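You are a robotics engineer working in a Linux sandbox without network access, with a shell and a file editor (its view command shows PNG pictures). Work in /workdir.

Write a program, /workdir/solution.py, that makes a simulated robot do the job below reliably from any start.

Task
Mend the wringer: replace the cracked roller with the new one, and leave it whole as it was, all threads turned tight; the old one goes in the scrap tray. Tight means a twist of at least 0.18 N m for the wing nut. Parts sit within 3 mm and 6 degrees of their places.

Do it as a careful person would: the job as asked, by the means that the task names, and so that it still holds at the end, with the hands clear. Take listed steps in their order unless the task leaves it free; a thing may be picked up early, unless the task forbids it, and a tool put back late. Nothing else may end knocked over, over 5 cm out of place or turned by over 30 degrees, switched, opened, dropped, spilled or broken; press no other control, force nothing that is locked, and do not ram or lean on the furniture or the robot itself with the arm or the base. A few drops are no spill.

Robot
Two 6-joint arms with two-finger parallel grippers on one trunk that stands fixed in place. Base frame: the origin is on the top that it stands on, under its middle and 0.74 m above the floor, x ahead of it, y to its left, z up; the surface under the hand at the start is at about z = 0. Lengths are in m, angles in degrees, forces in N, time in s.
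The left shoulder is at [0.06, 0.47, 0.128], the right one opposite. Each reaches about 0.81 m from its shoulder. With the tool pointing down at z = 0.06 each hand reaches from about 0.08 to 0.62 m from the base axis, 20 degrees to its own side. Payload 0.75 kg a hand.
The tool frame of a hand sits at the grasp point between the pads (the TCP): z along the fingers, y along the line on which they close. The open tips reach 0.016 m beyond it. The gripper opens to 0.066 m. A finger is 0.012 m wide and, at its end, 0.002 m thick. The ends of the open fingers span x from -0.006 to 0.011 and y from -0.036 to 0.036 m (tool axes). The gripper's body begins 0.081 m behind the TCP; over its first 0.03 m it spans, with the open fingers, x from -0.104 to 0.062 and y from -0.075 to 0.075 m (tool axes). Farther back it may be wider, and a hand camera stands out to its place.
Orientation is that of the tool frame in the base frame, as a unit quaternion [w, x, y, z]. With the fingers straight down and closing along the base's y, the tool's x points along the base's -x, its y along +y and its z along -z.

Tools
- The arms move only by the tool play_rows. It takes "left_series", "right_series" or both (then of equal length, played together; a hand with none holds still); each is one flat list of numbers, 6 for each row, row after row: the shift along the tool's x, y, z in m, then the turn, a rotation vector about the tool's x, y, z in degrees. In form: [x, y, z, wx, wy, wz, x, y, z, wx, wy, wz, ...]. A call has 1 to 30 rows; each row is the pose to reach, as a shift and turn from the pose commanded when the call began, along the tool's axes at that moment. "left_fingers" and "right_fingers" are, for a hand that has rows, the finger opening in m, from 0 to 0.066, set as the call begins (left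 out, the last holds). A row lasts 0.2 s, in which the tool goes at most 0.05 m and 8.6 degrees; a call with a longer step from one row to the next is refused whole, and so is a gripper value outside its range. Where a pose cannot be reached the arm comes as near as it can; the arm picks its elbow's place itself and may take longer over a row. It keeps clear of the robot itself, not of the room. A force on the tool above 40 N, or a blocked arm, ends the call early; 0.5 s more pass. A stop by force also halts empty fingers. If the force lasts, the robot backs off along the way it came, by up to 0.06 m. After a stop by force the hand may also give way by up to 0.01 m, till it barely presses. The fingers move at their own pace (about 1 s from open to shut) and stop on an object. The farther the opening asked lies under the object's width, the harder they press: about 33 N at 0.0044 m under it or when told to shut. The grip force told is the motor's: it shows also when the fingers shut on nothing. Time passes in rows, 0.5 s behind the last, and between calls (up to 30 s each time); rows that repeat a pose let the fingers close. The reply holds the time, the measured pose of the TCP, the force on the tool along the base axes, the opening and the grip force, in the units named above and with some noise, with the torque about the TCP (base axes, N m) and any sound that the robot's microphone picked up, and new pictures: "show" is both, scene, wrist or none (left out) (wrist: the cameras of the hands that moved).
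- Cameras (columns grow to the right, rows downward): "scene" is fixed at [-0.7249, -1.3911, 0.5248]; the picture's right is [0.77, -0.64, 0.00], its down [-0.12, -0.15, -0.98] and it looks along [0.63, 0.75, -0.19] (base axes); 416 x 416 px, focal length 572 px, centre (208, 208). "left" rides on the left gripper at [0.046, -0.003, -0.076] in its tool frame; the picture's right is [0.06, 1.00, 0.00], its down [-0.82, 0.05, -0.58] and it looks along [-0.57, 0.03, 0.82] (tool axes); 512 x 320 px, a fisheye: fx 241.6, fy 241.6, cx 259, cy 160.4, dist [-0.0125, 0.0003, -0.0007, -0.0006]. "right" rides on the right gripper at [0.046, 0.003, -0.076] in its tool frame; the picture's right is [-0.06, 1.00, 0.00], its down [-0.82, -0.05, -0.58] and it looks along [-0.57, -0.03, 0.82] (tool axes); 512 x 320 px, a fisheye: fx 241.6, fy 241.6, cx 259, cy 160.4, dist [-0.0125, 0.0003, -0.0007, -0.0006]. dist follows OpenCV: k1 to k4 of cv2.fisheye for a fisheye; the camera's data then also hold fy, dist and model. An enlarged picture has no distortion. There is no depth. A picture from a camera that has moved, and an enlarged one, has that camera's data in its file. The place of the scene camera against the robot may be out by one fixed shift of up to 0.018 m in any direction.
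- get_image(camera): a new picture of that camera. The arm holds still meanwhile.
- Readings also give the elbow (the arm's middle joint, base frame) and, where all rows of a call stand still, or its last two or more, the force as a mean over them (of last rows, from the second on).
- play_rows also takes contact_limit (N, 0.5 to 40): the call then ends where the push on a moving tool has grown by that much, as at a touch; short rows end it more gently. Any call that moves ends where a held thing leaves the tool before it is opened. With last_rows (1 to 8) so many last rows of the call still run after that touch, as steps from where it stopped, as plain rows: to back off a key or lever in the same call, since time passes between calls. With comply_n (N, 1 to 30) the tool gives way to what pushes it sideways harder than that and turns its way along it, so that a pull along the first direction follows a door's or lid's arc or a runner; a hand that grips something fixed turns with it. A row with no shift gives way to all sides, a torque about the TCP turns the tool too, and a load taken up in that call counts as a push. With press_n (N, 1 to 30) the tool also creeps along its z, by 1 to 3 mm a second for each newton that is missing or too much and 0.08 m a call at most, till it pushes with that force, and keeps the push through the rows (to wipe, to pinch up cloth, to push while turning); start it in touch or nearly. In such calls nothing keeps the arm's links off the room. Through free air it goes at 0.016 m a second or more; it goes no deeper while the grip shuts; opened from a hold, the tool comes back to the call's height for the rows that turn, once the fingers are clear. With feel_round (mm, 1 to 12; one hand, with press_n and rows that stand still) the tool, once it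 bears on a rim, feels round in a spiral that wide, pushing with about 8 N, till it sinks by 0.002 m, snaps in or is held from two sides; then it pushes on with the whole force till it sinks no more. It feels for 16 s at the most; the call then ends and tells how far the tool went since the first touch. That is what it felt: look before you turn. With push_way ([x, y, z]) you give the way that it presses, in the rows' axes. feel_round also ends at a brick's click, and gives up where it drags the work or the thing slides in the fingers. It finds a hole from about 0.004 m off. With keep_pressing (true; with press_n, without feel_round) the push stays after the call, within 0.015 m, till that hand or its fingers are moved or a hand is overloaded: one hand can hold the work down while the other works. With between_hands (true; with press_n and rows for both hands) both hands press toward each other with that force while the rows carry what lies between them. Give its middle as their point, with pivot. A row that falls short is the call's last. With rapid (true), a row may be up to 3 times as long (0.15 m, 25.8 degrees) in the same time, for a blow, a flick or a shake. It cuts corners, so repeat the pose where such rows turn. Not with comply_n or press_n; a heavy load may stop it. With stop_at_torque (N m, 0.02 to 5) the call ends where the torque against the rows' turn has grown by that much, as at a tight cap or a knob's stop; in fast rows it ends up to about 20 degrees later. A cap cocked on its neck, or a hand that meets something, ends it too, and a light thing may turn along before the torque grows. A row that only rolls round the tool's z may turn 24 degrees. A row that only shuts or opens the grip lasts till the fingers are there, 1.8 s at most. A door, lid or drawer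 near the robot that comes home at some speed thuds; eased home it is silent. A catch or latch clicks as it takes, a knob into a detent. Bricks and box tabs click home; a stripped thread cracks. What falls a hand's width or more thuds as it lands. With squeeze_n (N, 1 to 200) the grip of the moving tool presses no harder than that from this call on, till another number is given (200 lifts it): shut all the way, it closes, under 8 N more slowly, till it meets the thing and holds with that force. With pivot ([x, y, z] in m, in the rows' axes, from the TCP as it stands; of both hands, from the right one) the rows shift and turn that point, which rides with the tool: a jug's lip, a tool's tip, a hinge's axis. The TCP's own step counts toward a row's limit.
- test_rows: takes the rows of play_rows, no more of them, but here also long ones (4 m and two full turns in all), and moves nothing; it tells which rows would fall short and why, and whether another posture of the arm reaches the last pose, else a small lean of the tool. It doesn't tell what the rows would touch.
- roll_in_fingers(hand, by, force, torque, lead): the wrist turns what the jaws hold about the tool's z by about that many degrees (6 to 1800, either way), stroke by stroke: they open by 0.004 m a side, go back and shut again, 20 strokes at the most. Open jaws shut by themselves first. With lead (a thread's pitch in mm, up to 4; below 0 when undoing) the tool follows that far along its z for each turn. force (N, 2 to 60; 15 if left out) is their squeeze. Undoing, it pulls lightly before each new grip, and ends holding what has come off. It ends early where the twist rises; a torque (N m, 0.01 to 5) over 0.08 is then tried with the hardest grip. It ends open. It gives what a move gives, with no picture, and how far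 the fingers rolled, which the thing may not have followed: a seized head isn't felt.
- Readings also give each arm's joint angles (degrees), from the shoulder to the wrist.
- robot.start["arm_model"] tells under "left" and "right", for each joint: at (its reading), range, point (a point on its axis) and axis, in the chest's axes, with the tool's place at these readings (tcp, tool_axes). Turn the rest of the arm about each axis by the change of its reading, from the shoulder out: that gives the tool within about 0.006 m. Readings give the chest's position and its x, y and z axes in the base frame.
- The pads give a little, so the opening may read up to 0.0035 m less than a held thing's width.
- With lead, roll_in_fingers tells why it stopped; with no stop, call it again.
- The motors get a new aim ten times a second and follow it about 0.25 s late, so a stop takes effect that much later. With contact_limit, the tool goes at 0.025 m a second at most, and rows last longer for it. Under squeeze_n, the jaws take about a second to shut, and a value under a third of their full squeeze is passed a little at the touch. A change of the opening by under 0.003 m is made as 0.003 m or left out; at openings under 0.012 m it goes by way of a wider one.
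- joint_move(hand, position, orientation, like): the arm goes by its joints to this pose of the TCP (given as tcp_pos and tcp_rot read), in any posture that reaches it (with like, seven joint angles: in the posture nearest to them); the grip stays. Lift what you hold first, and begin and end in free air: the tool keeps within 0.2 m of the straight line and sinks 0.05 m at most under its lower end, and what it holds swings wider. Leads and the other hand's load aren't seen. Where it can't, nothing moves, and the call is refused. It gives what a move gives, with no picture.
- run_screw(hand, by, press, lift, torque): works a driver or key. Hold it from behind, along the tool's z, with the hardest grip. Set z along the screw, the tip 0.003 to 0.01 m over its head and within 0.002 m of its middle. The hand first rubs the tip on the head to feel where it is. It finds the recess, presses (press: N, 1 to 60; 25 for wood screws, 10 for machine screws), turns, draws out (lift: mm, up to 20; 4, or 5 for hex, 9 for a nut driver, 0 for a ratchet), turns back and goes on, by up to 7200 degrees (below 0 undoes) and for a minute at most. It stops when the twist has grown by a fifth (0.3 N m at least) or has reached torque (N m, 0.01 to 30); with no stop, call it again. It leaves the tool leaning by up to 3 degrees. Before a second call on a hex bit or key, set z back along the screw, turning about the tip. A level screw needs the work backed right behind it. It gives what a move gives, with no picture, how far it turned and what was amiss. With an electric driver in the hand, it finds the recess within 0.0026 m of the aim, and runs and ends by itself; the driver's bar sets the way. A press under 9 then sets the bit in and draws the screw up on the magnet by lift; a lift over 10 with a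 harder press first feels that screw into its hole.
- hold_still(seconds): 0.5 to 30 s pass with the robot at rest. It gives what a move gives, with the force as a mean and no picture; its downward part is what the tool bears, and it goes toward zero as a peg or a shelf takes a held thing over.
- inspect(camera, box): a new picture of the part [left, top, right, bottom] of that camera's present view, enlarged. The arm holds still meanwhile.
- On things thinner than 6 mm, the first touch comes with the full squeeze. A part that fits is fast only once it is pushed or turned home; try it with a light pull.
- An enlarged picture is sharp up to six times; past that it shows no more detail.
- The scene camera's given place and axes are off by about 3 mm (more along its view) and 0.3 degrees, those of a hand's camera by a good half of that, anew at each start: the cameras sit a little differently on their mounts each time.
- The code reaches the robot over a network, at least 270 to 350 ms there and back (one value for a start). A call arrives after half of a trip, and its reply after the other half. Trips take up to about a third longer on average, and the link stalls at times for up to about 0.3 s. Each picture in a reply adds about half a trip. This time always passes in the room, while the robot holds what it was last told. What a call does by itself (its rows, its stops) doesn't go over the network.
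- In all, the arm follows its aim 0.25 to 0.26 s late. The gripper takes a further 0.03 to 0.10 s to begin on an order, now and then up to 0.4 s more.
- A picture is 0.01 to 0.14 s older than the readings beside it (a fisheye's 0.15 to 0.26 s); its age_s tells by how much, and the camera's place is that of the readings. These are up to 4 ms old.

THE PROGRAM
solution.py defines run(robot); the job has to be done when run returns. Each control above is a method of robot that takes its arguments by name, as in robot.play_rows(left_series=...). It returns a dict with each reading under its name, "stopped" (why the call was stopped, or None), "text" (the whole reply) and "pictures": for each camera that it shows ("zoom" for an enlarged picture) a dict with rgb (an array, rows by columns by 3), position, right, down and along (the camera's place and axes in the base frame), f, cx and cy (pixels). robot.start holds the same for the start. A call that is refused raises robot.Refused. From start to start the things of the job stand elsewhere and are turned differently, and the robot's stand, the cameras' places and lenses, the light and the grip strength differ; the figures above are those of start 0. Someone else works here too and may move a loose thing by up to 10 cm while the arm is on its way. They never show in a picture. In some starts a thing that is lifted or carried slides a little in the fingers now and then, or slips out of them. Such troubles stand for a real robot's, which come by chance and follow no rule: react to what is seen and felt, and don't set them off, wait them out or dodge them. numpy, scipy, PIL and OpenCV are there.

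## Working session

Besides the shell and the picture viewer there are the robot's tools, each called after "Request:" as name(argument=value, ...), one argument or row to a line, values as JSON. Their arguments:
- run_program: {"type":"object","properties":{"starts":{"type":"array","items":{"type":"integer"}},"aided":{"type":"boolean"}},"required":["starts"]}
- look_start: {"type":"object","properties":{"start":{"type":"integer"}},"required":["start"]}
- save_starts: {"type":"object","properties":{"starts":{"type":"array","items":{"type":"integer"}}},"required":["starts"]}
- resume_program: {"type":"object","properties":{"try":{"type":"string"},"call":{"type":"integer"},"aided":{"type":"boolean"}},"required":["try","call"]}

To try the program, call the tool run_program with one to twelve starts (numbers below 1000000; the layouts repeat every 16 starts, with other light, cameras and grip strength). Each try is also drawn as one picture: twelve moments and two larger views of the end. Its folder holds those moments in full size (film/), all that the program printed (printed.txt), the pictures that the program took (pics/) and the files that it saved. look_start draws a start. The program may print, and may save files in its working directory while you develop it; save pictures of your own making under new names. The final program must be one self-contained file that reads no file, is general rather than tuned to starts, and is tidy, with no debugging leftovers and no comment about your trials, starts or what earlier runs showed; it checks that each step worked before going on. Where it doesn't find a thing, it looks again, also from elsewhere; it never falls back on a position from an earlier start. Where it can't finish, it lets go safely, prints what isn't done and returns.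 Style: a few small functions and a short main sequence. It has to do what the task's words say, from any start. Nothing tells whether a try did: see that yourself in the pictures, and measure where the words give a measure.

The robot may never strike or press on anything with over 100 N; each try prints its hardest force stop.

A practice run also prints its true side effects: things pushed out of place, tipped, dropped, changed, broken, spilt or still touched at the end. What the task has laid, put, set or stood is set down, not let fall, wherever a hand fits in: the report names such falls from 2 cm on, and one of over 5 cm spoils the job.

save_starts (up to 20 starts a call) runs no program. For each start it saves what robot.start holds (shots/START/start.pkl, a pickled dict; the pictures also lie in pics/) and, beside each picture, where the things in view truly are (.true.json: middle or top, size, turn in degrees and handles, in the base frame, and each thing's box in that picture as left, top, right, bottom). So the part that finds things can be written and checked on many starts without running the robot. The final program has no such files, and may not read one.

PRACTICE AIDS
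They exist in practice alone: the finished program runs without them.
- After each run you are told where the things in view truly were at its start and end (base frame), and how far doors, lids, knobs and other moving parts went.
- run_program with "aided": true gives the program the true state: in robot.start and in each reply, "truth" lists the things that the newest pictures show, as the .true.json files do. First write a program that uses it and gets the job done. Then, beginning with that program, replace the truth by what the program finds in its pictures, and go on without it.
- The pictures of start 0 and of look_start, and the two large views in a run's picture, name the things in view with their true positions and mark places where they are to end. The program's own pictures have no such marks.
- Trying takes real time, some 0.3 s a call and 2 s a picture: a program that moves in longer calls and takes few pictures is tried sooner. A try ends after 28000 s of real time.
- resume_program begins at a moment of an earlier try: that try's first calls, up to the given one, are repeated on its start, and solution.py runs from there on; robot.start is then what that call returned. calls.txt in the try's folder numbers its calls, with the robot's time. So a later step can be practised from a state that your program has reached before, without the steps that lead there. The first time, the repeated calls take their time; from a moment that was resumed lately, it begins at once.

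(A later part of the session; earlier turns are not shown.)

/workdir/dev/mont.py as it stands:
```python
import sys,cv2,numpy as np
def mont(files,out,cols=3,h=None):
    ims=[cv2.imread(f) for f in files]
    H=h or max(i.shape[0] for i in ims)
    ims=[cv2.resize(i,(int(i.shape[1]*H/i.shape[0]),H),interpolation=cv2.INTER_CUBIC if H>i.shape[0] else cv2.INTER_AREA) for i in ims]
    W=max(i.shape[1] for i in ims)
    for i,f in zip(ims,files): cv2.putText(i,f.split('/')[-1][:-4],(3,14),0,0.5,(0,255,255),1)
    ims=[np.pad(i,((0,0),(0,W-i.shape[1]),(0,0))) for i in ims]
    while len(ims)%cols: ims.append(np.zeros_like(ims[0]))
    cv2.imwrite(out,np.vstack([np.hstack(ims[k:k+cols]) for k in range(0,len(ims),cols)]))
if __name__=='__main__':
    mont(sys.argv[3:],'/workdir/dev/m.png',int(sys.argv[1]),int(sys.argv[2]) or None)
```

View /workdir/dev/m.png

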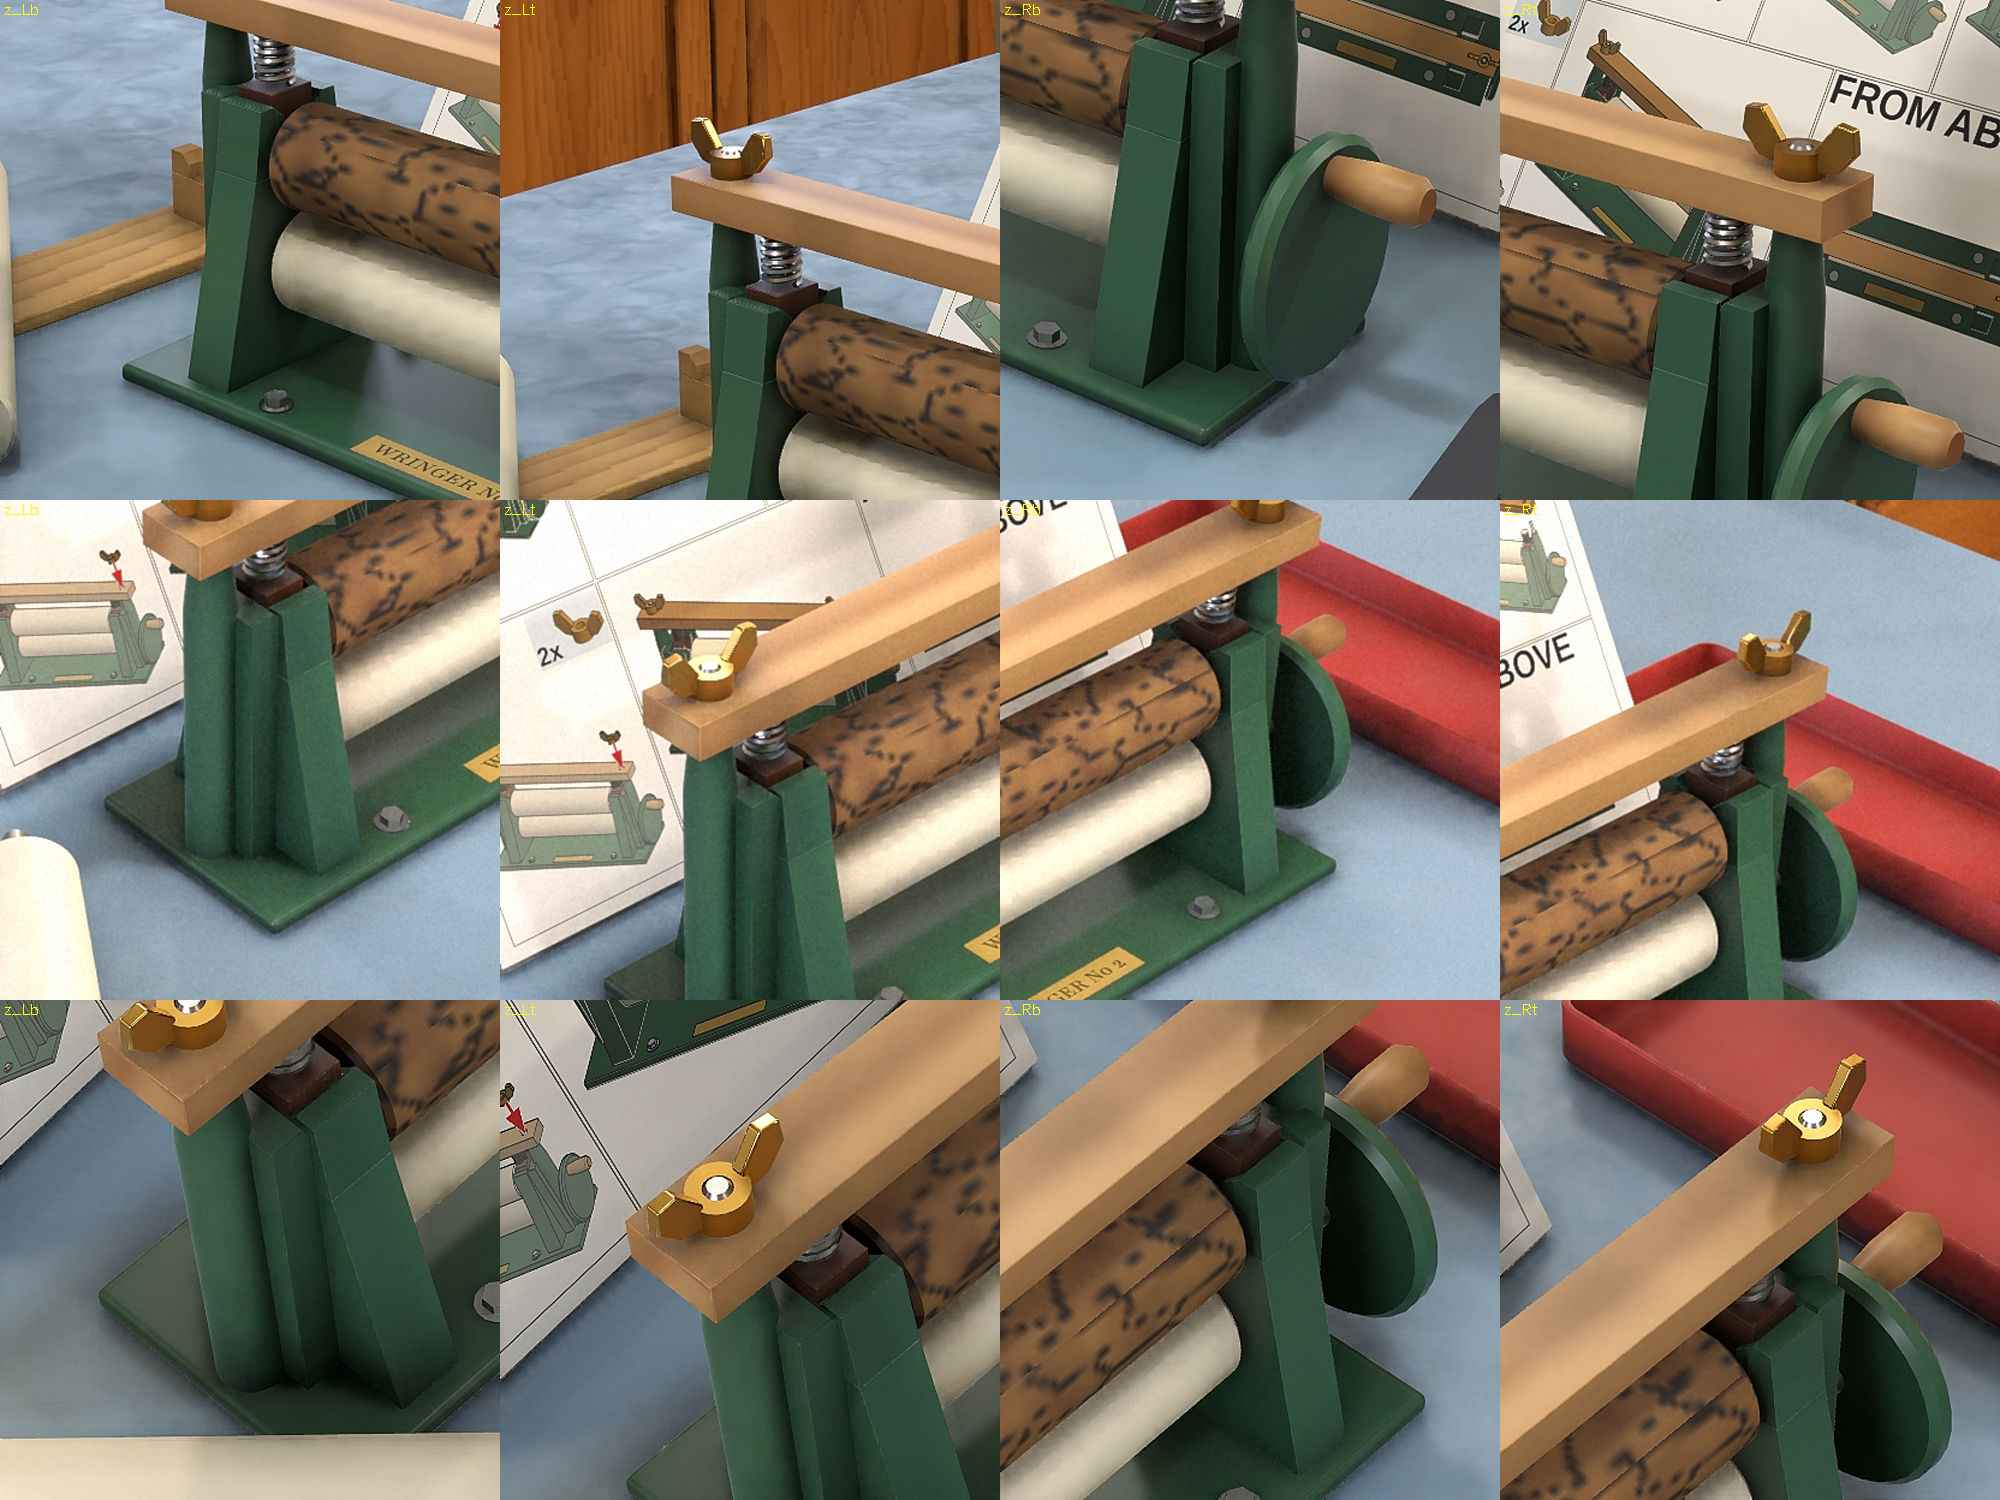

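```bash
cd /workdir; df -h . | tail -1; cat > dev/rec.py <<'E'
"""dev only: wraps the robot, logs each call and reply (pictures as png bytes)"""
import pickle, cv2, numpy as np
def pack(r):
    r=dict(r); P={}
    for c,p in r.get('pictures',{}).items():
        p=dict(p); p['png']=cv2.imencode('.jpg',p.pop('rgb')[...,::-1],[cv2.IMWRITE_JPEG_QUALITY,97,cv2.IMWRITE_JPEG_SAMPLING_FACTOR,cv2.IMWRITE_JPEG_SAMPLING_FACTOR_444])[1].tobytes(); P[c]=p
    r['pictures']=P; return r
def unpack(r):
    for c,p in r.get('pictures',{}).items():
        if 'png' in p: p['rgb']=cv2.imdecode(np.frombuffer(p.pop('png'),np.uint8),1)[...,::-1].copy()
    return r
class Rec:
    def __init__(s,robot):
        s.r=robot; s.start=robot.start; s.Refused=robot.Refused; s.f=open('log.pkl','wb'); s.n=0; s.tag=''
        s.put('start',{},robot.start)
    def put(s,name,kw,r):
        pickle.dump(dict(n=s.n,name=name,kw=kw,tag=s.tag,r=pack(r)),s.f); s.f.flush()
    def __getattr__(s,name):
        def call(**kw):
            s.n+=1
            try: r=getattr(s.r,name)(**kw)
            except s.Refused as e:
                s.put(name,kw,{'refused':str(e)}); raise
            s.put(name,kw,r); return r
        return call
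def load(run,pics=True):
    import glob
    d=run if '/' in run else sorted(glob.glob(f'/workdir/runs/{run}*'))[-1]
    f=open(d+'/log.pkl','rb'); out=[]
    while True:
        try: e=pickle.load(f)
        except Exception: break
        if pics: unpack(e['r'])
        out.append(e)
    return out
E
cat > dev/mv.py <<'E'
import numpy as np
from scipy.spatial.transform import Rotation as Rot
def rot(v): return Rot.from_rotvec(np.asarray(v,float),degrees=True).as_matrix()
def rvec(R): return Rot.from_matrix(R).as_rotvec(degrees=True)
def pose(p=(0,0,0),R=np.eye(3)):
    T=np.eye(4); T[:3,:3]=R; T[:3,3]=p; return T
inv=np.linalg.inv
DOWN=np.diag([-1.,1,-1])
def down(p,yaw=0,lean=0): return pose(p,rot([0,0,yaw])@rot([0,-lean,0])@DOWN)
def reading(r,h):
    w,x,y,z=r[h+'_tcp_rot']; return pose(r[h+'_tcp_pos'],Rot.from_quat([x,y,z,w]).as_matrix())
def between(A,B,step=0.04,turn=8):
    w=rvec(A[:3,:3].T@B[:3,:3]); d=B[:3,3]-A[:3,3]
    n=max(1,int(np.ceil(max(np.linalg.norm(d)/step,np.linalg.norm(w)/turn))))
    return [pose(A[:3,3]+d*k/n,A[:3,:3]@rot(w*k/n)) for k in range(1,n+1)]
class Arm:
    def __init__(s,robot,h):
        s.robot=robot; s.h=h; s.r=robot.start; s.cmd=s.T
    @property
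    def T(s): return reading(s.r,s.h)
    @property
    def q(s): return np.array(s.r[s.h+'_joint angles'])
    @property
    def F(s): return np.array(s.r[s.h+'_contact_force'])
    def joint(s,T,**kw):
        x,y,z,w=Rot.from_matrix(T[:3,:3]).as_quat()
        s.r=s.robot.joint_move(hand=s.h,position=[float(a) for a in T[:3,3]],orientation=[float(a) for a in (w,x,y,z)],**kw); s.cmd=T.copy(); return s.r
    def play(s,Ts,fingers=None,**kw):
        for i in range(0,len(Ts),30):
            rows=[]
            for T in Ts[i:i+30]:
                D=inv(s.cmd)@T; rows+=list(D[:3,3])+list(rvec(D[:3,:3]))
            a={s.h+'_series':[float(x) for x in rows],**kw}
            if fingers is not None: a[s.h+'_fingers']=float(fingers)
            s.r=s.robot.play_rows(**a)
            if s.r['stopped']:
                s.cmd=s.T; break
            s.cmd=Ts[i:i+30][-1].copy()
        return s.r
    def to(s,T,step=0.04,turn=8,hold=0,**kw): return s.play(between(s.cmd,T,step,turn)+[T]*hold,**kw)
    def err(s,T=None):
        T=s.cmd if T is None else T
        return np.r_[(s.T[:3,3]-T[:3,3])*1000,rvec(s.T[:3,:3]@T[:3,:3].T)]
    def goto(s,T,n=3,tol=0.7,**kw):
        off=s.T[:3,3]-s.cmd[:3,3]; C=T.copy(); C[2,3]-=off[2]
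        s.to(C,**kw)
        for i in range(n):
            e=s.err(T)
            if np.abs(e[:3]).max()<tol and np.abs(e[3:]).max()<0.4: break
            C=pose(s.cmd[:3,3]-e[:3]/1000,rot(-e[3:])@s.cmd[:3,:3]); s.to(C,hold=1)
        return s.r
E
cat > solution.py <<'E'
import sys; sys.path.insert(0,'/workdir/dev')
from rec import Rec
from mv import *
np.set_printoptions(precision=2,suppress=True,linewidth=160)
def run(robot):
    robot=Rec(robot)
    c=np.array([t for t in robot.start['truth'] if t['name']=='pressure bar'][0]['centre']); c[2]=0
    for h,s in (('right',-1),('left',1)):
        a=Arm(robot,h)
        a.joint(down(c+[-0.05,s*0.2,0.30],-s*60)); print(h,'joint',a.err(),a.F,a.r['text'][:60].replace('\n',' '))
        P=[([-0.08,.16,.28],0,0),([-0.08,.16,.28],45,0),([0,.22,.28],90,0),([0,.16,.22],90,0),([0,.16,.22],45,0),([0,.16,.22],0,0),([0,.16,.22],135,0),([0,.16,.22],180,0),([0,.16,.22],90,0),
           ([0,.05,.22],90,0),([-.1,.05,.22],45,0),([-.12,.16,.12],20,0),([-.12,.22,.10],45,25),([-.12,.16,.20],0,25),([-.05,.3,.22],80,25)]
        for p,yaw,lean in P:
            T=down(c+np.array(p)*[1,s,1],-s*yaw,lean)
            a.to(T,hold=2); print(p,yaw,lean,a.err(),a.F,a.q)
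            robot.get_image(camera=h)
            robot.inspect(camera=h,box=[156,0,356,200])
        a.to(down([.25,s*.42,.3],-s*20))
        for w in (0.066,0.04,0.02,0.0):
            a.to(a.cmd,hold=4,fingers=w); print(w,a.r[h+'_grip_width']); robot.get_image(camera=h)
        robot.inspect(camera=h,box=[206,70,306,170])
        a.to(a.cmd,hold=4,fingers=0.066)
        T=a.cmd.copy()
        for d in ([1,0,0],[2,0,0],[4,0,0],[8,0,0],[7,0,0],[6,0,0],[4,0,0],[0,0,0],[0,0,-2],[0,0,-4],[0,0,-8],[0,0,-12],[0,0,-10],[0,0,-8],[0,0,-4],[0,0,0]):
            a.to(pose(T[:3,3]+np.array(d)/1000,T[:3,:3]),hold=1); print(d,a.err(T),a.F)
E
```

```text
/dev/vda        252G  1.4G   80G   2% /
```

Request:
run_program(
  starts=[1],
  aided=true,
)

```text
start 1: the program ran to its end; ended at 188 s after 146 calls; force stops 0; side effects: none; picture: runs/004_start1/film.png
truly, at the start (base frame, m): new roller middle [0.244, 0.158, 0.023], turned -180.0 degrees; pressure bar middle [0.31, -0.06, 0.165], turned -90.0 degrees; sprung bearing middle [0.31, 0.071, 0.13], turned -90.0 degrees; sprung bearing middle [0.31, -0.192, 0.13], turned -90.0 degrees; wing nut middle [0.31, 0.1, 0.184], turned -90.0 degrees; wing nut middle [0.31, -0.22, 0.184], turned -90.0 degrees; cracked roller middle [0.31, -0.06, 0.102], turned -90.0 degrees; scrap top [0.36, -0.39, 0.004], turned -90.0 degrees; wringer handwheel middle [0.31, -0.09, 0.057], turned to 0.0 degrees (shut 0.0, open 360.0); roller cradle middle [0.35, 0.24, 0.021], turned 0.0 degrees; wringer leaflet middle [0.573, -0.055, 0.133], turned -93.0 degrees; scrap tray middle [0.36, -0.39, 0.015], turned -90.0 degrees
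truly, at the end (base frame, m): new roller middle [0.244, 0.158, 0.023], turned -180.0 degrees; pressure bar middle [0.31, -0.06, 0.165], turned -90.0 degrees; sprung bearing middle [0.31, 0.071, 0.13], turned -90.0 degrees; sprung bearing middle [0.31, -0.192, 0.13], turned -90.0 degrees; wing nut middle [0.31, 0.1, 0.184], turned -90.0 degrees; wing nut middle [0.31, -0.22, 0.184], turned -90.0 degrees; cracked roller middle [0.31, -0.06, 0.102], turned -90.0 degrees; scrap top [0.36, -0.39, 0.004], turned -90.0 degrees; scrap tray middle [0.36, -0.39, 0.015], turned -90.0 degrees; roller cradle middle [0.35, 0.24, 0.021], turned 0.0 degrees; wringer handwheel middle [0.31, -0.09, 0.057], turned to 0.0 degrees (shut 0.0, open 360.0)
truly, parts that move: wringer handwheel turns from 0 (shut) to 360 (open) degrees: 0 at the start, 0 to 0 on the way, 0 at the end
.6  17.9   0.   68.7   0.1  94.7 -34.4]
[0, 0.16, 0.22] 45 0 [ 0.6   3.1  -8.6   1.27  0.96  0.08] [-3.9  6.2 -3.4] [55.6 18.2  0.  68.6  0.1 94.8 10.7]
[0, 0.16, 0.22] 0 0 [ 1.    2.1  -8.5   1.03  0.8  -0.23] [0.1 0.8 0.2] [55.7 18.2  0.  68.5  0.1 94.5 55.4]
[0, 0.16, 0.22] 135 0 [ 0.6   1.9  -8.5   1.27  0.53  0.8 ] [-1.   2.8 -1.3] [ 55.8  18.3   0.   68.5  -0.2  94.6 -78.4]
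[0, 0.16, 0.22] 180 0 [-0.2   1.5  -8.5   1.15  0.8   0.23] [-2.5  2.7 -0.5] [  55.9   18.3    0.    68.5    0.    94.7 -123.8]
[0, 0.16, 0.22] 90 0 [ 0.6   0.4  -8.6   0.89  0.57 -0.16] [ 1.2 -3.   1.4] [ 55.9  18.3   0.   68.4   0.   94.3 -34.4]
[0, 0.05, 0.22] 90 0 [ 0.6  12.   -9.4   1.13  0.65 -0.16] [-2.5  5.6 -1.3] [ 61.8  48.2   0.   16.8   0.  116.3 -28.4]
[-0.1, 0.05, 0.22] 45 0 [  1.8    7.6  -15.9    2.01   0.66  -0.18] [ 3.2 -7.9  2. ] [ 72.2  31.6   0.   48.5   0.  102.   27. ]
[-0.12, 0.16, 0.12] 20 0 [ -2.6    8.6  -10.9    1.49   0.55  -0.39] [ 2.  -5.3 -0.3] [ 70.6   9.4   0.  101.2   0.   71.   50.2]
[-0.12, 0.22, 0.1] 45 25 [ 0.1  10.5  -6.6   0.84  0.43  0.33] [ 2.4 -3.8  0.2] [ 73.6 -11.5   0.  133.4 -19.   38.5  41.8]
[-0.12, 0.16, 0.2] 0 25 [ 0.6  14.2  -9.6   1.42  0.4  -0.04] [-0.8  5.4 -1.8] [ 82.5   1.7   0.   98.7 -25.   78.7  86.9]
[-0.05, 0.3, 0.22] 80 25 [-3.8  11.7  -7.8   0.81  1.    0.19] [-3.   1.3 -2.5] [ 36.8 -24.1   0.  120.1  18.1  67.6 -47.4]
0.066 0.066
0.04 0.04
0.02 0.02
0.0 0.0
[1, 0, 0] [-1.6   9.1  -5.7   0.2   1.13 -0.04] [-2.3  0.6 -2.9]
[2, 0, 0] [-1.2   9.1  -6.    0.22  1.24 -0.04] [-2.5  0.3 -3.5]
[4, 0, 0] [ 0.3   8.6  -6.    0.22  1.24 -0.04] [-2.5 -0.3 -4.2]
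[8, 0, 0] [ 4.6   8.6  -6.9   0.35  1.33 -0.04] [-3.  -1.2 -3.5]
[7, 0, 0] [ 4.7   8.6  -6.7   0.22  1.24 -0.04] [-3.  -0.9 -2.7]
[6, 0, 0] [ 4.7   8.6  -6.5   0.22  1.24 -0.04] [-1.   0.  -1.4]
[4, 0, 0] [ 4.    8.6  -5.9   0.22  1.24 -0.04] [ 0.8 -0.8 -0.7]
[0, 0, 0] [ 1.5   9.1  -3.5   0.14  0.79 -0.04] [ 4.1 -0.5  2. ]
[0, 0, -2] [ 1.3   9.1  -5.    0.27  0.88 -0.04] [ 2.7 -0.4  3.9]
[0, 0, -4] [ 1.5   9.   -7.1   0.27  0.88 -0.04] [ 3.  -0.1  2.7]
[0, 0, -8] [  1.1    9.2  -10.4    0.14   0.79  -0.04] [ 3.5 -0.5  2.5]
[0, 0, -12] [  0.7    9.4  -14.     0.14   0.79  -0.04] [ 3.4 -0.6  3.8]
[0, 0, -10] [  0.4    9.4  -14.1    0.27   0.88  -0.04] [ 0.8  0.2 -1.2]
[0, 0, -8] [ -1.1    9.7  -13.7    0.33   1.22  -0.04] [-0.7  0.  -3. ]
[0, 0, -4] [ -1.8   10.   -10.6    0.33   1.22  -0.04] [-2.2  1.1 -4.1]
[0, 0, 0] [-1.6   9.9  -6.1   0.31  1.11 -0.04] [-2.3  1.2 -3.8]
```

```bash
cd /workdir; cat runs/004*/printed.txt | head -56
```

```text
right joint [ 0.9   2.8  -5.5  -0.83  0.98 -0.25] [1.1 3.5 2.6] clock: 1.9 left_tcp_pos: [0.3005, 0.4695, 0.3379] left_tcp_r
[-0.08, 0.16, 0.28] 0 0 [ 1.4   0.1  -2.   -0.46  0.11  0.11] [1.7 1.  1.6] [55.6 -9.7  0.  91.3 -0.1 98.8 55.5]
[-0.08, 0.16, 0.28] 45 0 [ 0.9   0.6  -3.7  -0.39  0.34 -0.44] [2.  0.8 1.5] [55.7 -9.7  0.  91.6  0.  98.6 11.2]
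[0, 0.22, 0.28] 90 0 [-2.1   0.8  -5.8  -0.73  0.73 -0.08] [-3.2 -1.5 -2.4] [ 37.6  -7.6   0.   89.8  -0.1  98.8 -52.3]
[0, 0.16, 0.22] 90 0 [-0.8  -1.1  -3.5  -0.49  0.32 -0.16] [0.4 0.5 2.1] [ 45.   -1.    0.   93.4  -0.1  88.2 -44.9]
[0, 0.16, 0.22] 45 0 [-0.8  -1.2  -5.8  -0.82  0.78  0.18] [-1.5 -2.8  0.3] [45.  -0.6  0.  93.4 -0.1 88.3 -0.3]
[0, 0.16, 0.22] 0 0 [-1.1  -0.7  -5.9  -0.8   0.8   0.23] [-2.  -2.4 -1.5] [45.  -0.6  0.  93.4  0.  88.3 44.8]
[0, 0.16, 0.22] 135 0 [-0.6  -0.8  -6.1  -0.72  0.67 -0.28] [ 0.  -0.2 -0.9] [ 45.   -0.6   0.   93.4  -0.1  88.2 -89.7]
[0, 0.16, 0.22] 180 0 [-0.6  -0.8  -6.1  -0.8   0.69 -0.57] [-0.6 -2.  -1.6] [  45.    -0.6    0.    93.4   -0.1   88.2 -134.4]
[0, 0.16, 0.22] 90 0 [-0.8  -0.7  -6.1  -0.81  0.65  0.32] [-0.6 -0.8 -0.1] [ 45.1  -0.5   0.   93.4  -0.1  88.3 -45.3]
[0, 0.05, 0.22] 90 0 [-0.6  -3.9  -9.2  -1.3   0.81  0.32] [-3.4 -5.6 -2.4] [ 55.   16.    0.   72.   -0.1  93.5 -35.3]
[-0.1, 0.05, 0.22] 45 0 [  1.6   -0.3  -10.7   -1.54   0.73  -0.18] [2.7 5.1 1.4] [67.1  7.2  0.  84.5  0.  90.1 22.2]
[-0.12, 0.16, 0.12] 20 0 [-3.    1.   -3.9  -1.27  0.59  0.62] [1.6 4.4 0.9] [ 63.2  -9.3   0.  122.4   0.   68.3  42.6]
[-0.12, 0.22, 0.1] 45 25 [-2.3  -0.8  -2.8  -0.85  0.55  0.01] [0.5 2.6 1.4] [ 62.1 -34.6   0.  150.  -10.4  42.1  23.3]
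[-0.12, 0.16, 0.2] 0 25 [-0.7  -4.6  -6.1  -1.01  0.51 -0.22] [ 0.  -3.7 -1.7] [ 79.4 -19.1   0.  119.8 -24.9  76.9  84.5]
[-0.05, 0.3, 0.22] 80 25 [-4.1   0.3  -5.6  -0.33  1.05  0.17] [-3.1  0.6 -3.4] [  8.7 -32.8   0.  126.   23.8  80.5 -74. ]
0.066 0.066
0.04 0.04
0.02 0.02
0.0 0.0
[1, 0, 0] [-0.8  -0.8  -3.9  -0.25  0.77 -0.08] [-0.9 -0.5 -1.6]
[2, 0, 0] [ 0.3  -0.4  -4.8  -0.31  1.11 -0.08] [-2.4 -0.9 -2.7]
[4, 0, 0] [ 1.7  -0.1  -5.2  -0.33  1.22 -0.08] [-1.9 -0.6 -3.9]
[8, 0, 0] [ 4.7   0.7  -5.6  -0.33  1.22 -0.08] [-2.9 -0.5 -3.2]
[7, 0, 0] [ 4.8   0.7  -5.4  -0.33  1.22 -0.08] [-2.1 -0.4 -3.4]
[6, 0, 0] [ 5.    0.7  -5.2  -0.31  1.11  0.04] [-1.1  0.1 -2.5]
[4, 0, 0] [ 5.    0.6  -4.9  -0.31  1.11  0.04] [2.1 0.5 0.4]
[0, 0, 0] [ 1.9  -0.3  -2.6  -0.23  0.66  0.04] [3.  0.4 2.2]
[0, 0, -2] [ 1.3  -0.4  -4.2  -0.27  0.88  0.04] [2.5 0.7 3.3]
[0, 0, -4] [ 1.1  -0.6  -6.3  -0.27  0.88  0.04] [2.9 1.  2.5]
[0, 0, -8] [  0.5   -0.5  -10.1   -0.27   0.88  -0.08] [ 3.7 -0.7  3.6]
[0, 0, -12] [  0.8   -0.6  -13.9   -0.27   0.88  -0.19] [ 2.2 -0.1  2.7]
[0, 0, -10] [  0.3   -0.7  -14.1   -0.27   0.88  -0.19] [ 1.5 -0.1  1.2]
[0, 0, -8] [ -0.8   -1.   -13.9   -0.44   1.2   -0.19] [ 0.4 -0.8 -2.4]
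[0, 0, -4] [-1.5  -1.1  -9.6  -0.44  1.2  -0.19] [-1.9 -0.4 -3.4]
[0, 0, 0] [-1.7  -1.1  -5.7  -0.4   0.98 -0.19] [-3.2 -1.4 -3.6]
left joint [-0.3   2.2  -7.5   1.38  0.79  0.41] [-3.5  5.4 -4.9] clock: 96.1 left_tcp_pos: [0.2597, 0.1422, 0.2925] left_tcp_
[-0.08, 0.16, 0.28] 0 0 [ 0.8   2.2  -8.1   1.38  0.8  -0.23] [-2.1  6.4 -3.6] [ 65.   11.3   0.   66.9   0.2 103.4  64.8]
[-0.08, 0.16, 0.28] 45 0 [ 1.4   0.4  -7.9   1.05  0.43  0.44] [-1.3  4.2 -3.2] [ 65.1  11.4   0.   66.8   0.  102.9  20.6]
[0, 0.22, 0.28] 90 0 [  2.2   -2.2  -11.     1.3    1.13   0.16] [ 2.7 -4.2  2.5] [ 51.   10.4   0.   68.7   0.  102.6 -38.9]
[0, 0.16, 0.22] 90 0 [ 0.4   3.5  -7.    0.97  0.81 -0.  ] [-3.2  4.8 -1.7] [ 55.6  17.9   0.   68.7   0.1  94.7 -34.4]
[0, 0.16, 0.22] 45 0 [ 0.6   3.1  -8.6   1.27  0.96  0.08] [-3.9  6.2 -3.4] [55.6 18.2  0.  68.6  0.1 94.8 10.7]
[0, 0.16, 0.22] 0 0 [ 1.    2.1  -8.5   1.03  0.8  -0.23] [0.1 0.8 0.2] [55.7 18.2  0.  68.5  0.1 94.5 55.4]
[0, 0.16, 0.22] 135 0 [ 0.6   1.9  -8.5   1.27  0.53  0.8 ] [-1.   2.8 -1.3] [ 55.8  18.3   0.   68.5  -0.2  94.6 -78.4]
[0, 0.16, 0.22] 180 0 [-0.2   1.5  -8.5   1.15  0.8   0.23] [-2.5  2.7 -0.5] [  55.9   18.3    0.    68.5    0.    94.7 -123.8]
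[0, 0.16, 0.22] 90 0 [ 0.6   0.4  -8.6   0.89  0.57 -0.16] [ 1.2 -3.   1.4] [ 55.9  18.3   0.   68.4   0.   94.3 -34.4]
[0, 0.05, 0.22] 90 0 [ 0.6  12.   -9.4   1.13  0.65 -0.16] [-2.5  5.6 -1.3] [ 61.8  48.2   0.   16.8   0.  116.3 -28.4]
[-0.1, 0.05, 0.22] 45 0 [  1.8    7.6  -15.9    2.01   0.66  -0.18] [ 3.2 -7.9  2. ] [ 72.2  31.6   0.   48.5   0.  102.   27. ]
[-0.12, 0.16, 0.12] 20 0 [ -2.6    8.6  -10.9    1.49   0.55  -0.39] [ 2.  -5.3 -0.3] [ 70.6   9.4   0.  101.2   0.   71.   50.2]
[-0.12, 0.22, 0.1] 45 25 [ 0.1  10.5  -6.6   0.84  0.43  0.33] [ 2.4 -3.8  0.2] [ 73.6 -11.5   0.  133.4 -19.   38.5  41.8]
[-0.12, 0.16, 0.2] 0 25 [ 0.6  14.2  -9.6   1.42  0.4  -0.04] [-0.8  5.4 -1.8] [ 82.5   1.7   0.   98.7 -25.   78.7  86.9]
[-0.05, 0.3, 0.22] 80 25 [-3.8  11.7  -7.8   0.81  1.    0.19] [-3.   1.3 -2.5] [ 36.8 -24.1   0.  120.1  18.1  67.6 -47.4]
0.066 0.066
0.04 0.04
0.02 0.02
0.0 0.0
```

```bash
cd /workdir; ls runs/004*/pics/*.png | wc -l; python3 dev/mont.py 4 320 $(ls runs/004*/pics/*_right.png | tail -n +2 | head -20)
```

```text
73
```

View /workdir/dev/m.png

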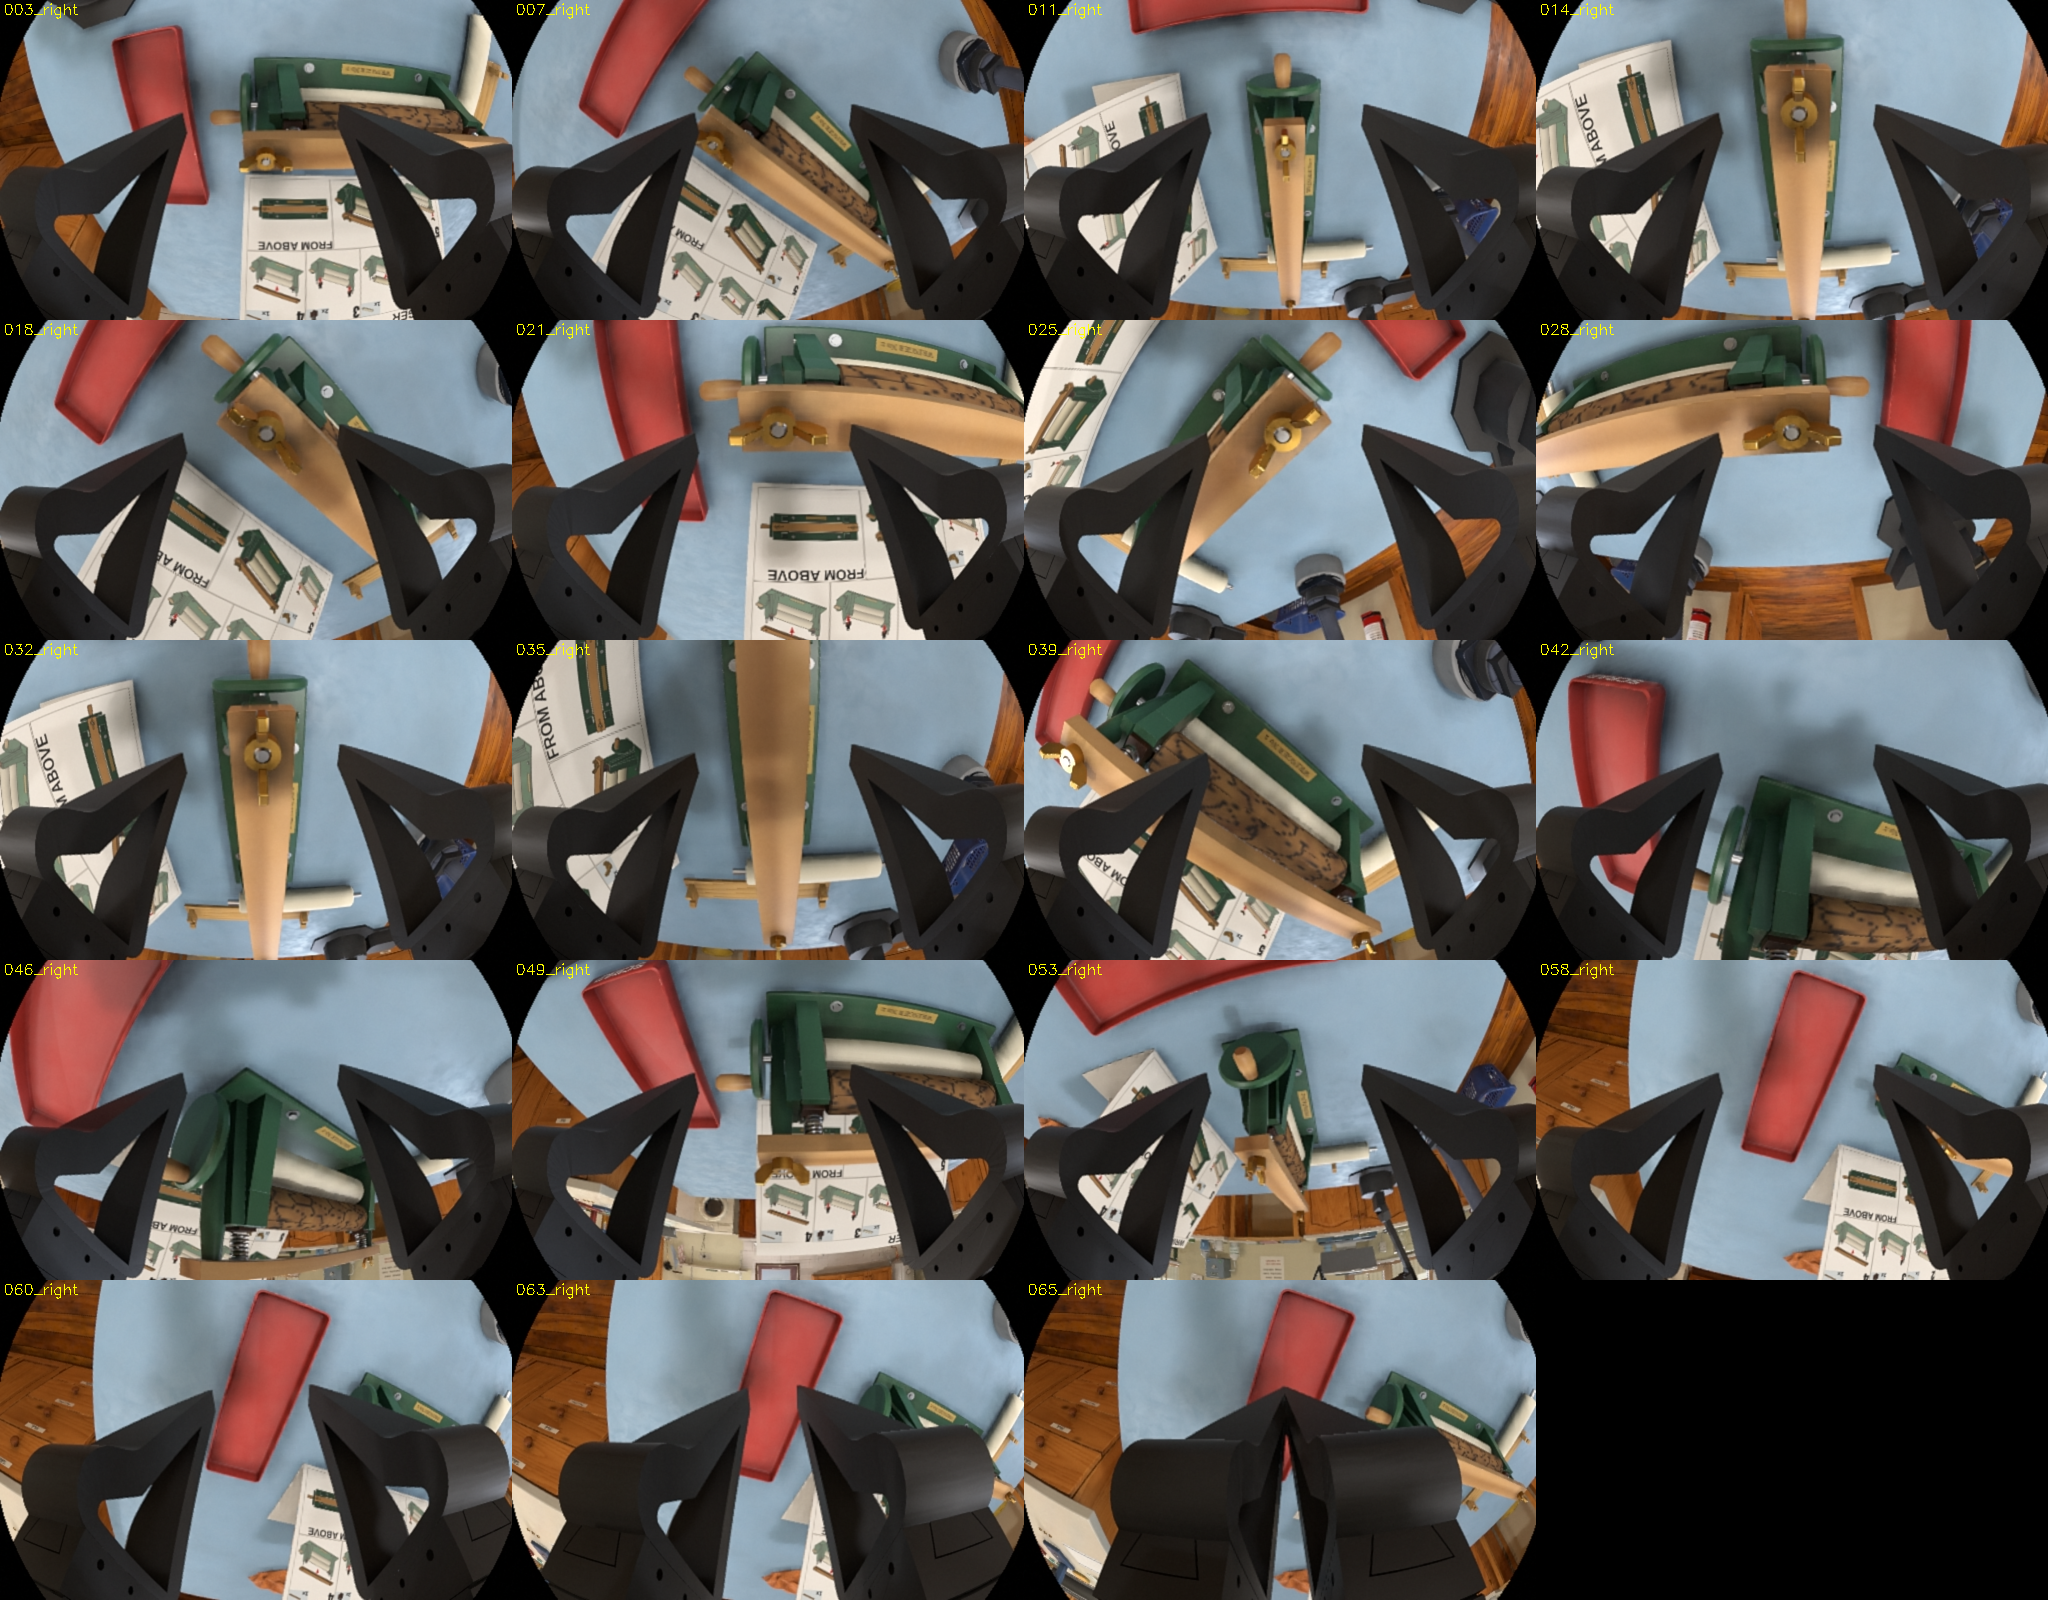

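```bash
cd /workdir; cat > dev/meas.py <<'E'
import json,glob,numpy as np
from scipy.optimize import least_squares
C={8:[.31,-.06,0],11:[.31,-.11,0],2:[.31,-.11,0],6:[.31,-.06,0]}
def cam(s,tile):
    i={'Lt':0,'Lb':1,'Rt':2,'Rb':3}[tile]
    f=sorted(glob.glob(f'/workdir/runs/003_start{s}/pics/*zoom.json'))[i]
    c=json.load(open(f)); c={k:np.array(v) for k,v in c.items()}; c['position']=c['position']-C[s]; return c
def proj(c,X,sh):
    d=np.array(X)-c['position']-sh; z=d@c['along']
    return np.array([c['cx']+c['f']*(d@c['right'])/z, c['cy']+c['f']*(d@c['down'])/z])*500/416
known={8:[('Lt',(172,176),(-.017,.18,.173)),('Lt',(172,211),(-.017,.18,.157)),('Rt',(322,201),(-.017,-.18,.173)),('Rt',(373,173),(.017,-.18,.173)),('Rt',(323,241),(-.017,-.18,.157))],
 11:[('Lt',(143,187),(.017,.18,.173)),('Lt',(199,222),(-.017,.18,.173)),('Lt',(200,260),(-.017,.18,.157)),('Rt',(329,164),(-.017,-.18,.173)),('Rt',(327,195),(-.017,-.18,.157))],
 2:[('Lt',(126,218),(.017,.18,.173)),('Lt',(213,291),(-.017,.18,.173)),('Lt',(218,323),(-.017,.18,.157)),('Rt',(395,132),(-.017,-.18,.173)),('Rt',(312,87),(.017,-.18,.173))]}
SH={}
for s,K in known.items():
    r=least_squares(lambda sh:np.concatenate([proj(cam(s,t),X,sh)-u for t,u,X in K]),np.zeros(3)); SH[s]=r.x; print(s,r.x.round(4),np.abs(r.fun).max().round(1))
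def tri(name,obs):
    r=least_squares(lambda X:np.concatenate([proj(cam(s,t),X*[1,m,1],SH[s])-u for s,t,u,m in obs]),[0,.1,.1]); print(name,(r.x*1000).round(1),np.abs(r.fun).max().round(1))
tri('base corner top',[(8,'Lb',(123,368),1),(11,'Lb',(275,420),1),(8,'Rb',(206,430),-1),(11,'Rb',(335,358),-1),(2,'Rb',(424,392),-1)])
tri('foot outer',[(8,'Lb',(188,378),1),(11,'Lb',(320,372),1),(8,'Rb',(144,387),-1),(11,'Rb',(279,379),-1),(2,'Lb',(403,408),1),(2,'Rb',(346,438),-1)])
tri('foot inner',[(8,'Lb',(229,392),1),(11,'Lb',(359,351),1),(8,'Rb',(89,368),-1),(11,'Rb',(247,396),-1),(2,'Lb',(457,362),1),(2,'Rb',(296,475),-1)])
tri('knee outer',[(8,'Lb',(217,172),1),(11,'Lb',(291,180),1),(8,'Rb',(176,143),-1),(2,'Lb',(332,199),1),(2,'Rb',(316,222),-1)])
tri('knee inner',[(8,'Lb',(259,183),1),(11,'Lb',(330,161),1),(8,'Rb',(126,127),-1),(2,'Lb',(389,156),1),(2,'Rb',(264,262),-1)])
tri('top outer',[(8,'Lb',(221,99),1),(11,'Lb',(286,112),1),(8,'Rb',(190,56),-1),(2,'Lb',(315,116),1),(2,'Rb',(314,147),-1)])
tri('top inner',[(8,'Lb',(265,112),1),(11,'Lb',(326,90),1),(8,'Rb',(134,41),-1),(2,'Lb',(374,75),1),(2,'Rb',(257,186),-1)])
tri('bolt',[(8,'Lb',(277,394),1),(11,'Lb',(391,312),1),(8,'Rb',(46,326),-1),(11,'Rb',(204,402),-1)])
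tri('rib top outer',[(8,'Rb',(228,68),-1),(11,'Lb',(248,128),1),(2,'Lb',(268,152),1),(8,'Lb',(202,93),1)])
tri('rib foot outer',[(8,'Rb',(217,372),-1),(11,'Lb',(253,364),1),(2,'Lb',(304,388),1)])
tri('block top outer',[(8,'Rb',(200,37),-1),(11,'Lb',(270,93),1),(2,'Lb',(293,94),1),(8,'Lb',(239,85),1)])
tri('stud top',[(8,'Rt',(301,147),-1),(11,'Lt',(210,167),1),(2,'Lt',(217,187),1),(8,'Lt',(231,152),1)])
tri('label corner',[(8,'Lb',(351,448),1),(11,'Lb',(492,277),1)])
tri('handle end',[(8,'Rb',(428,209),1),(11,'Rb',(339,133),1),(2,'Rb',(412,65),1)])
E
python3 dev/meas.py
```

```text
8 [-0.0033  0.0027 -0.0038] 3.7
11 [-0.0041 -0.0021 -0.0081] 2.2
2 [ 0.0089  0.0029 -0.0106] 3.2
base corner top [-53.5 174.4   6.2] 4.7
foot outer [-45.9 141.7   7.3] 3.6
foot inner [-45.3 118.6   6.7] 1.6
knee outer [-26.6 141.9  96.1] 3.6
knee inner [-25.5 119.2  94.7] 3.2
top outer [-22.6 141.6 128.3] 10.6
top inner [-21.2 118.2 126.6] 3.0
bolt [-39.9  95.   11.8] 2.1
rib top outer [-18.2 156.2 125.2] 4.8
rib foot outer [-18.4 155.6   5.7] 6.1
block top outer [-12.2 140.1 130.8] 3.7
stud top [  0.  160.6 182.7] 2.3
label corner [-49.5  44.1   8.2] 0.6
handle end [   0.3 -226.2   87. ] 2.6
```

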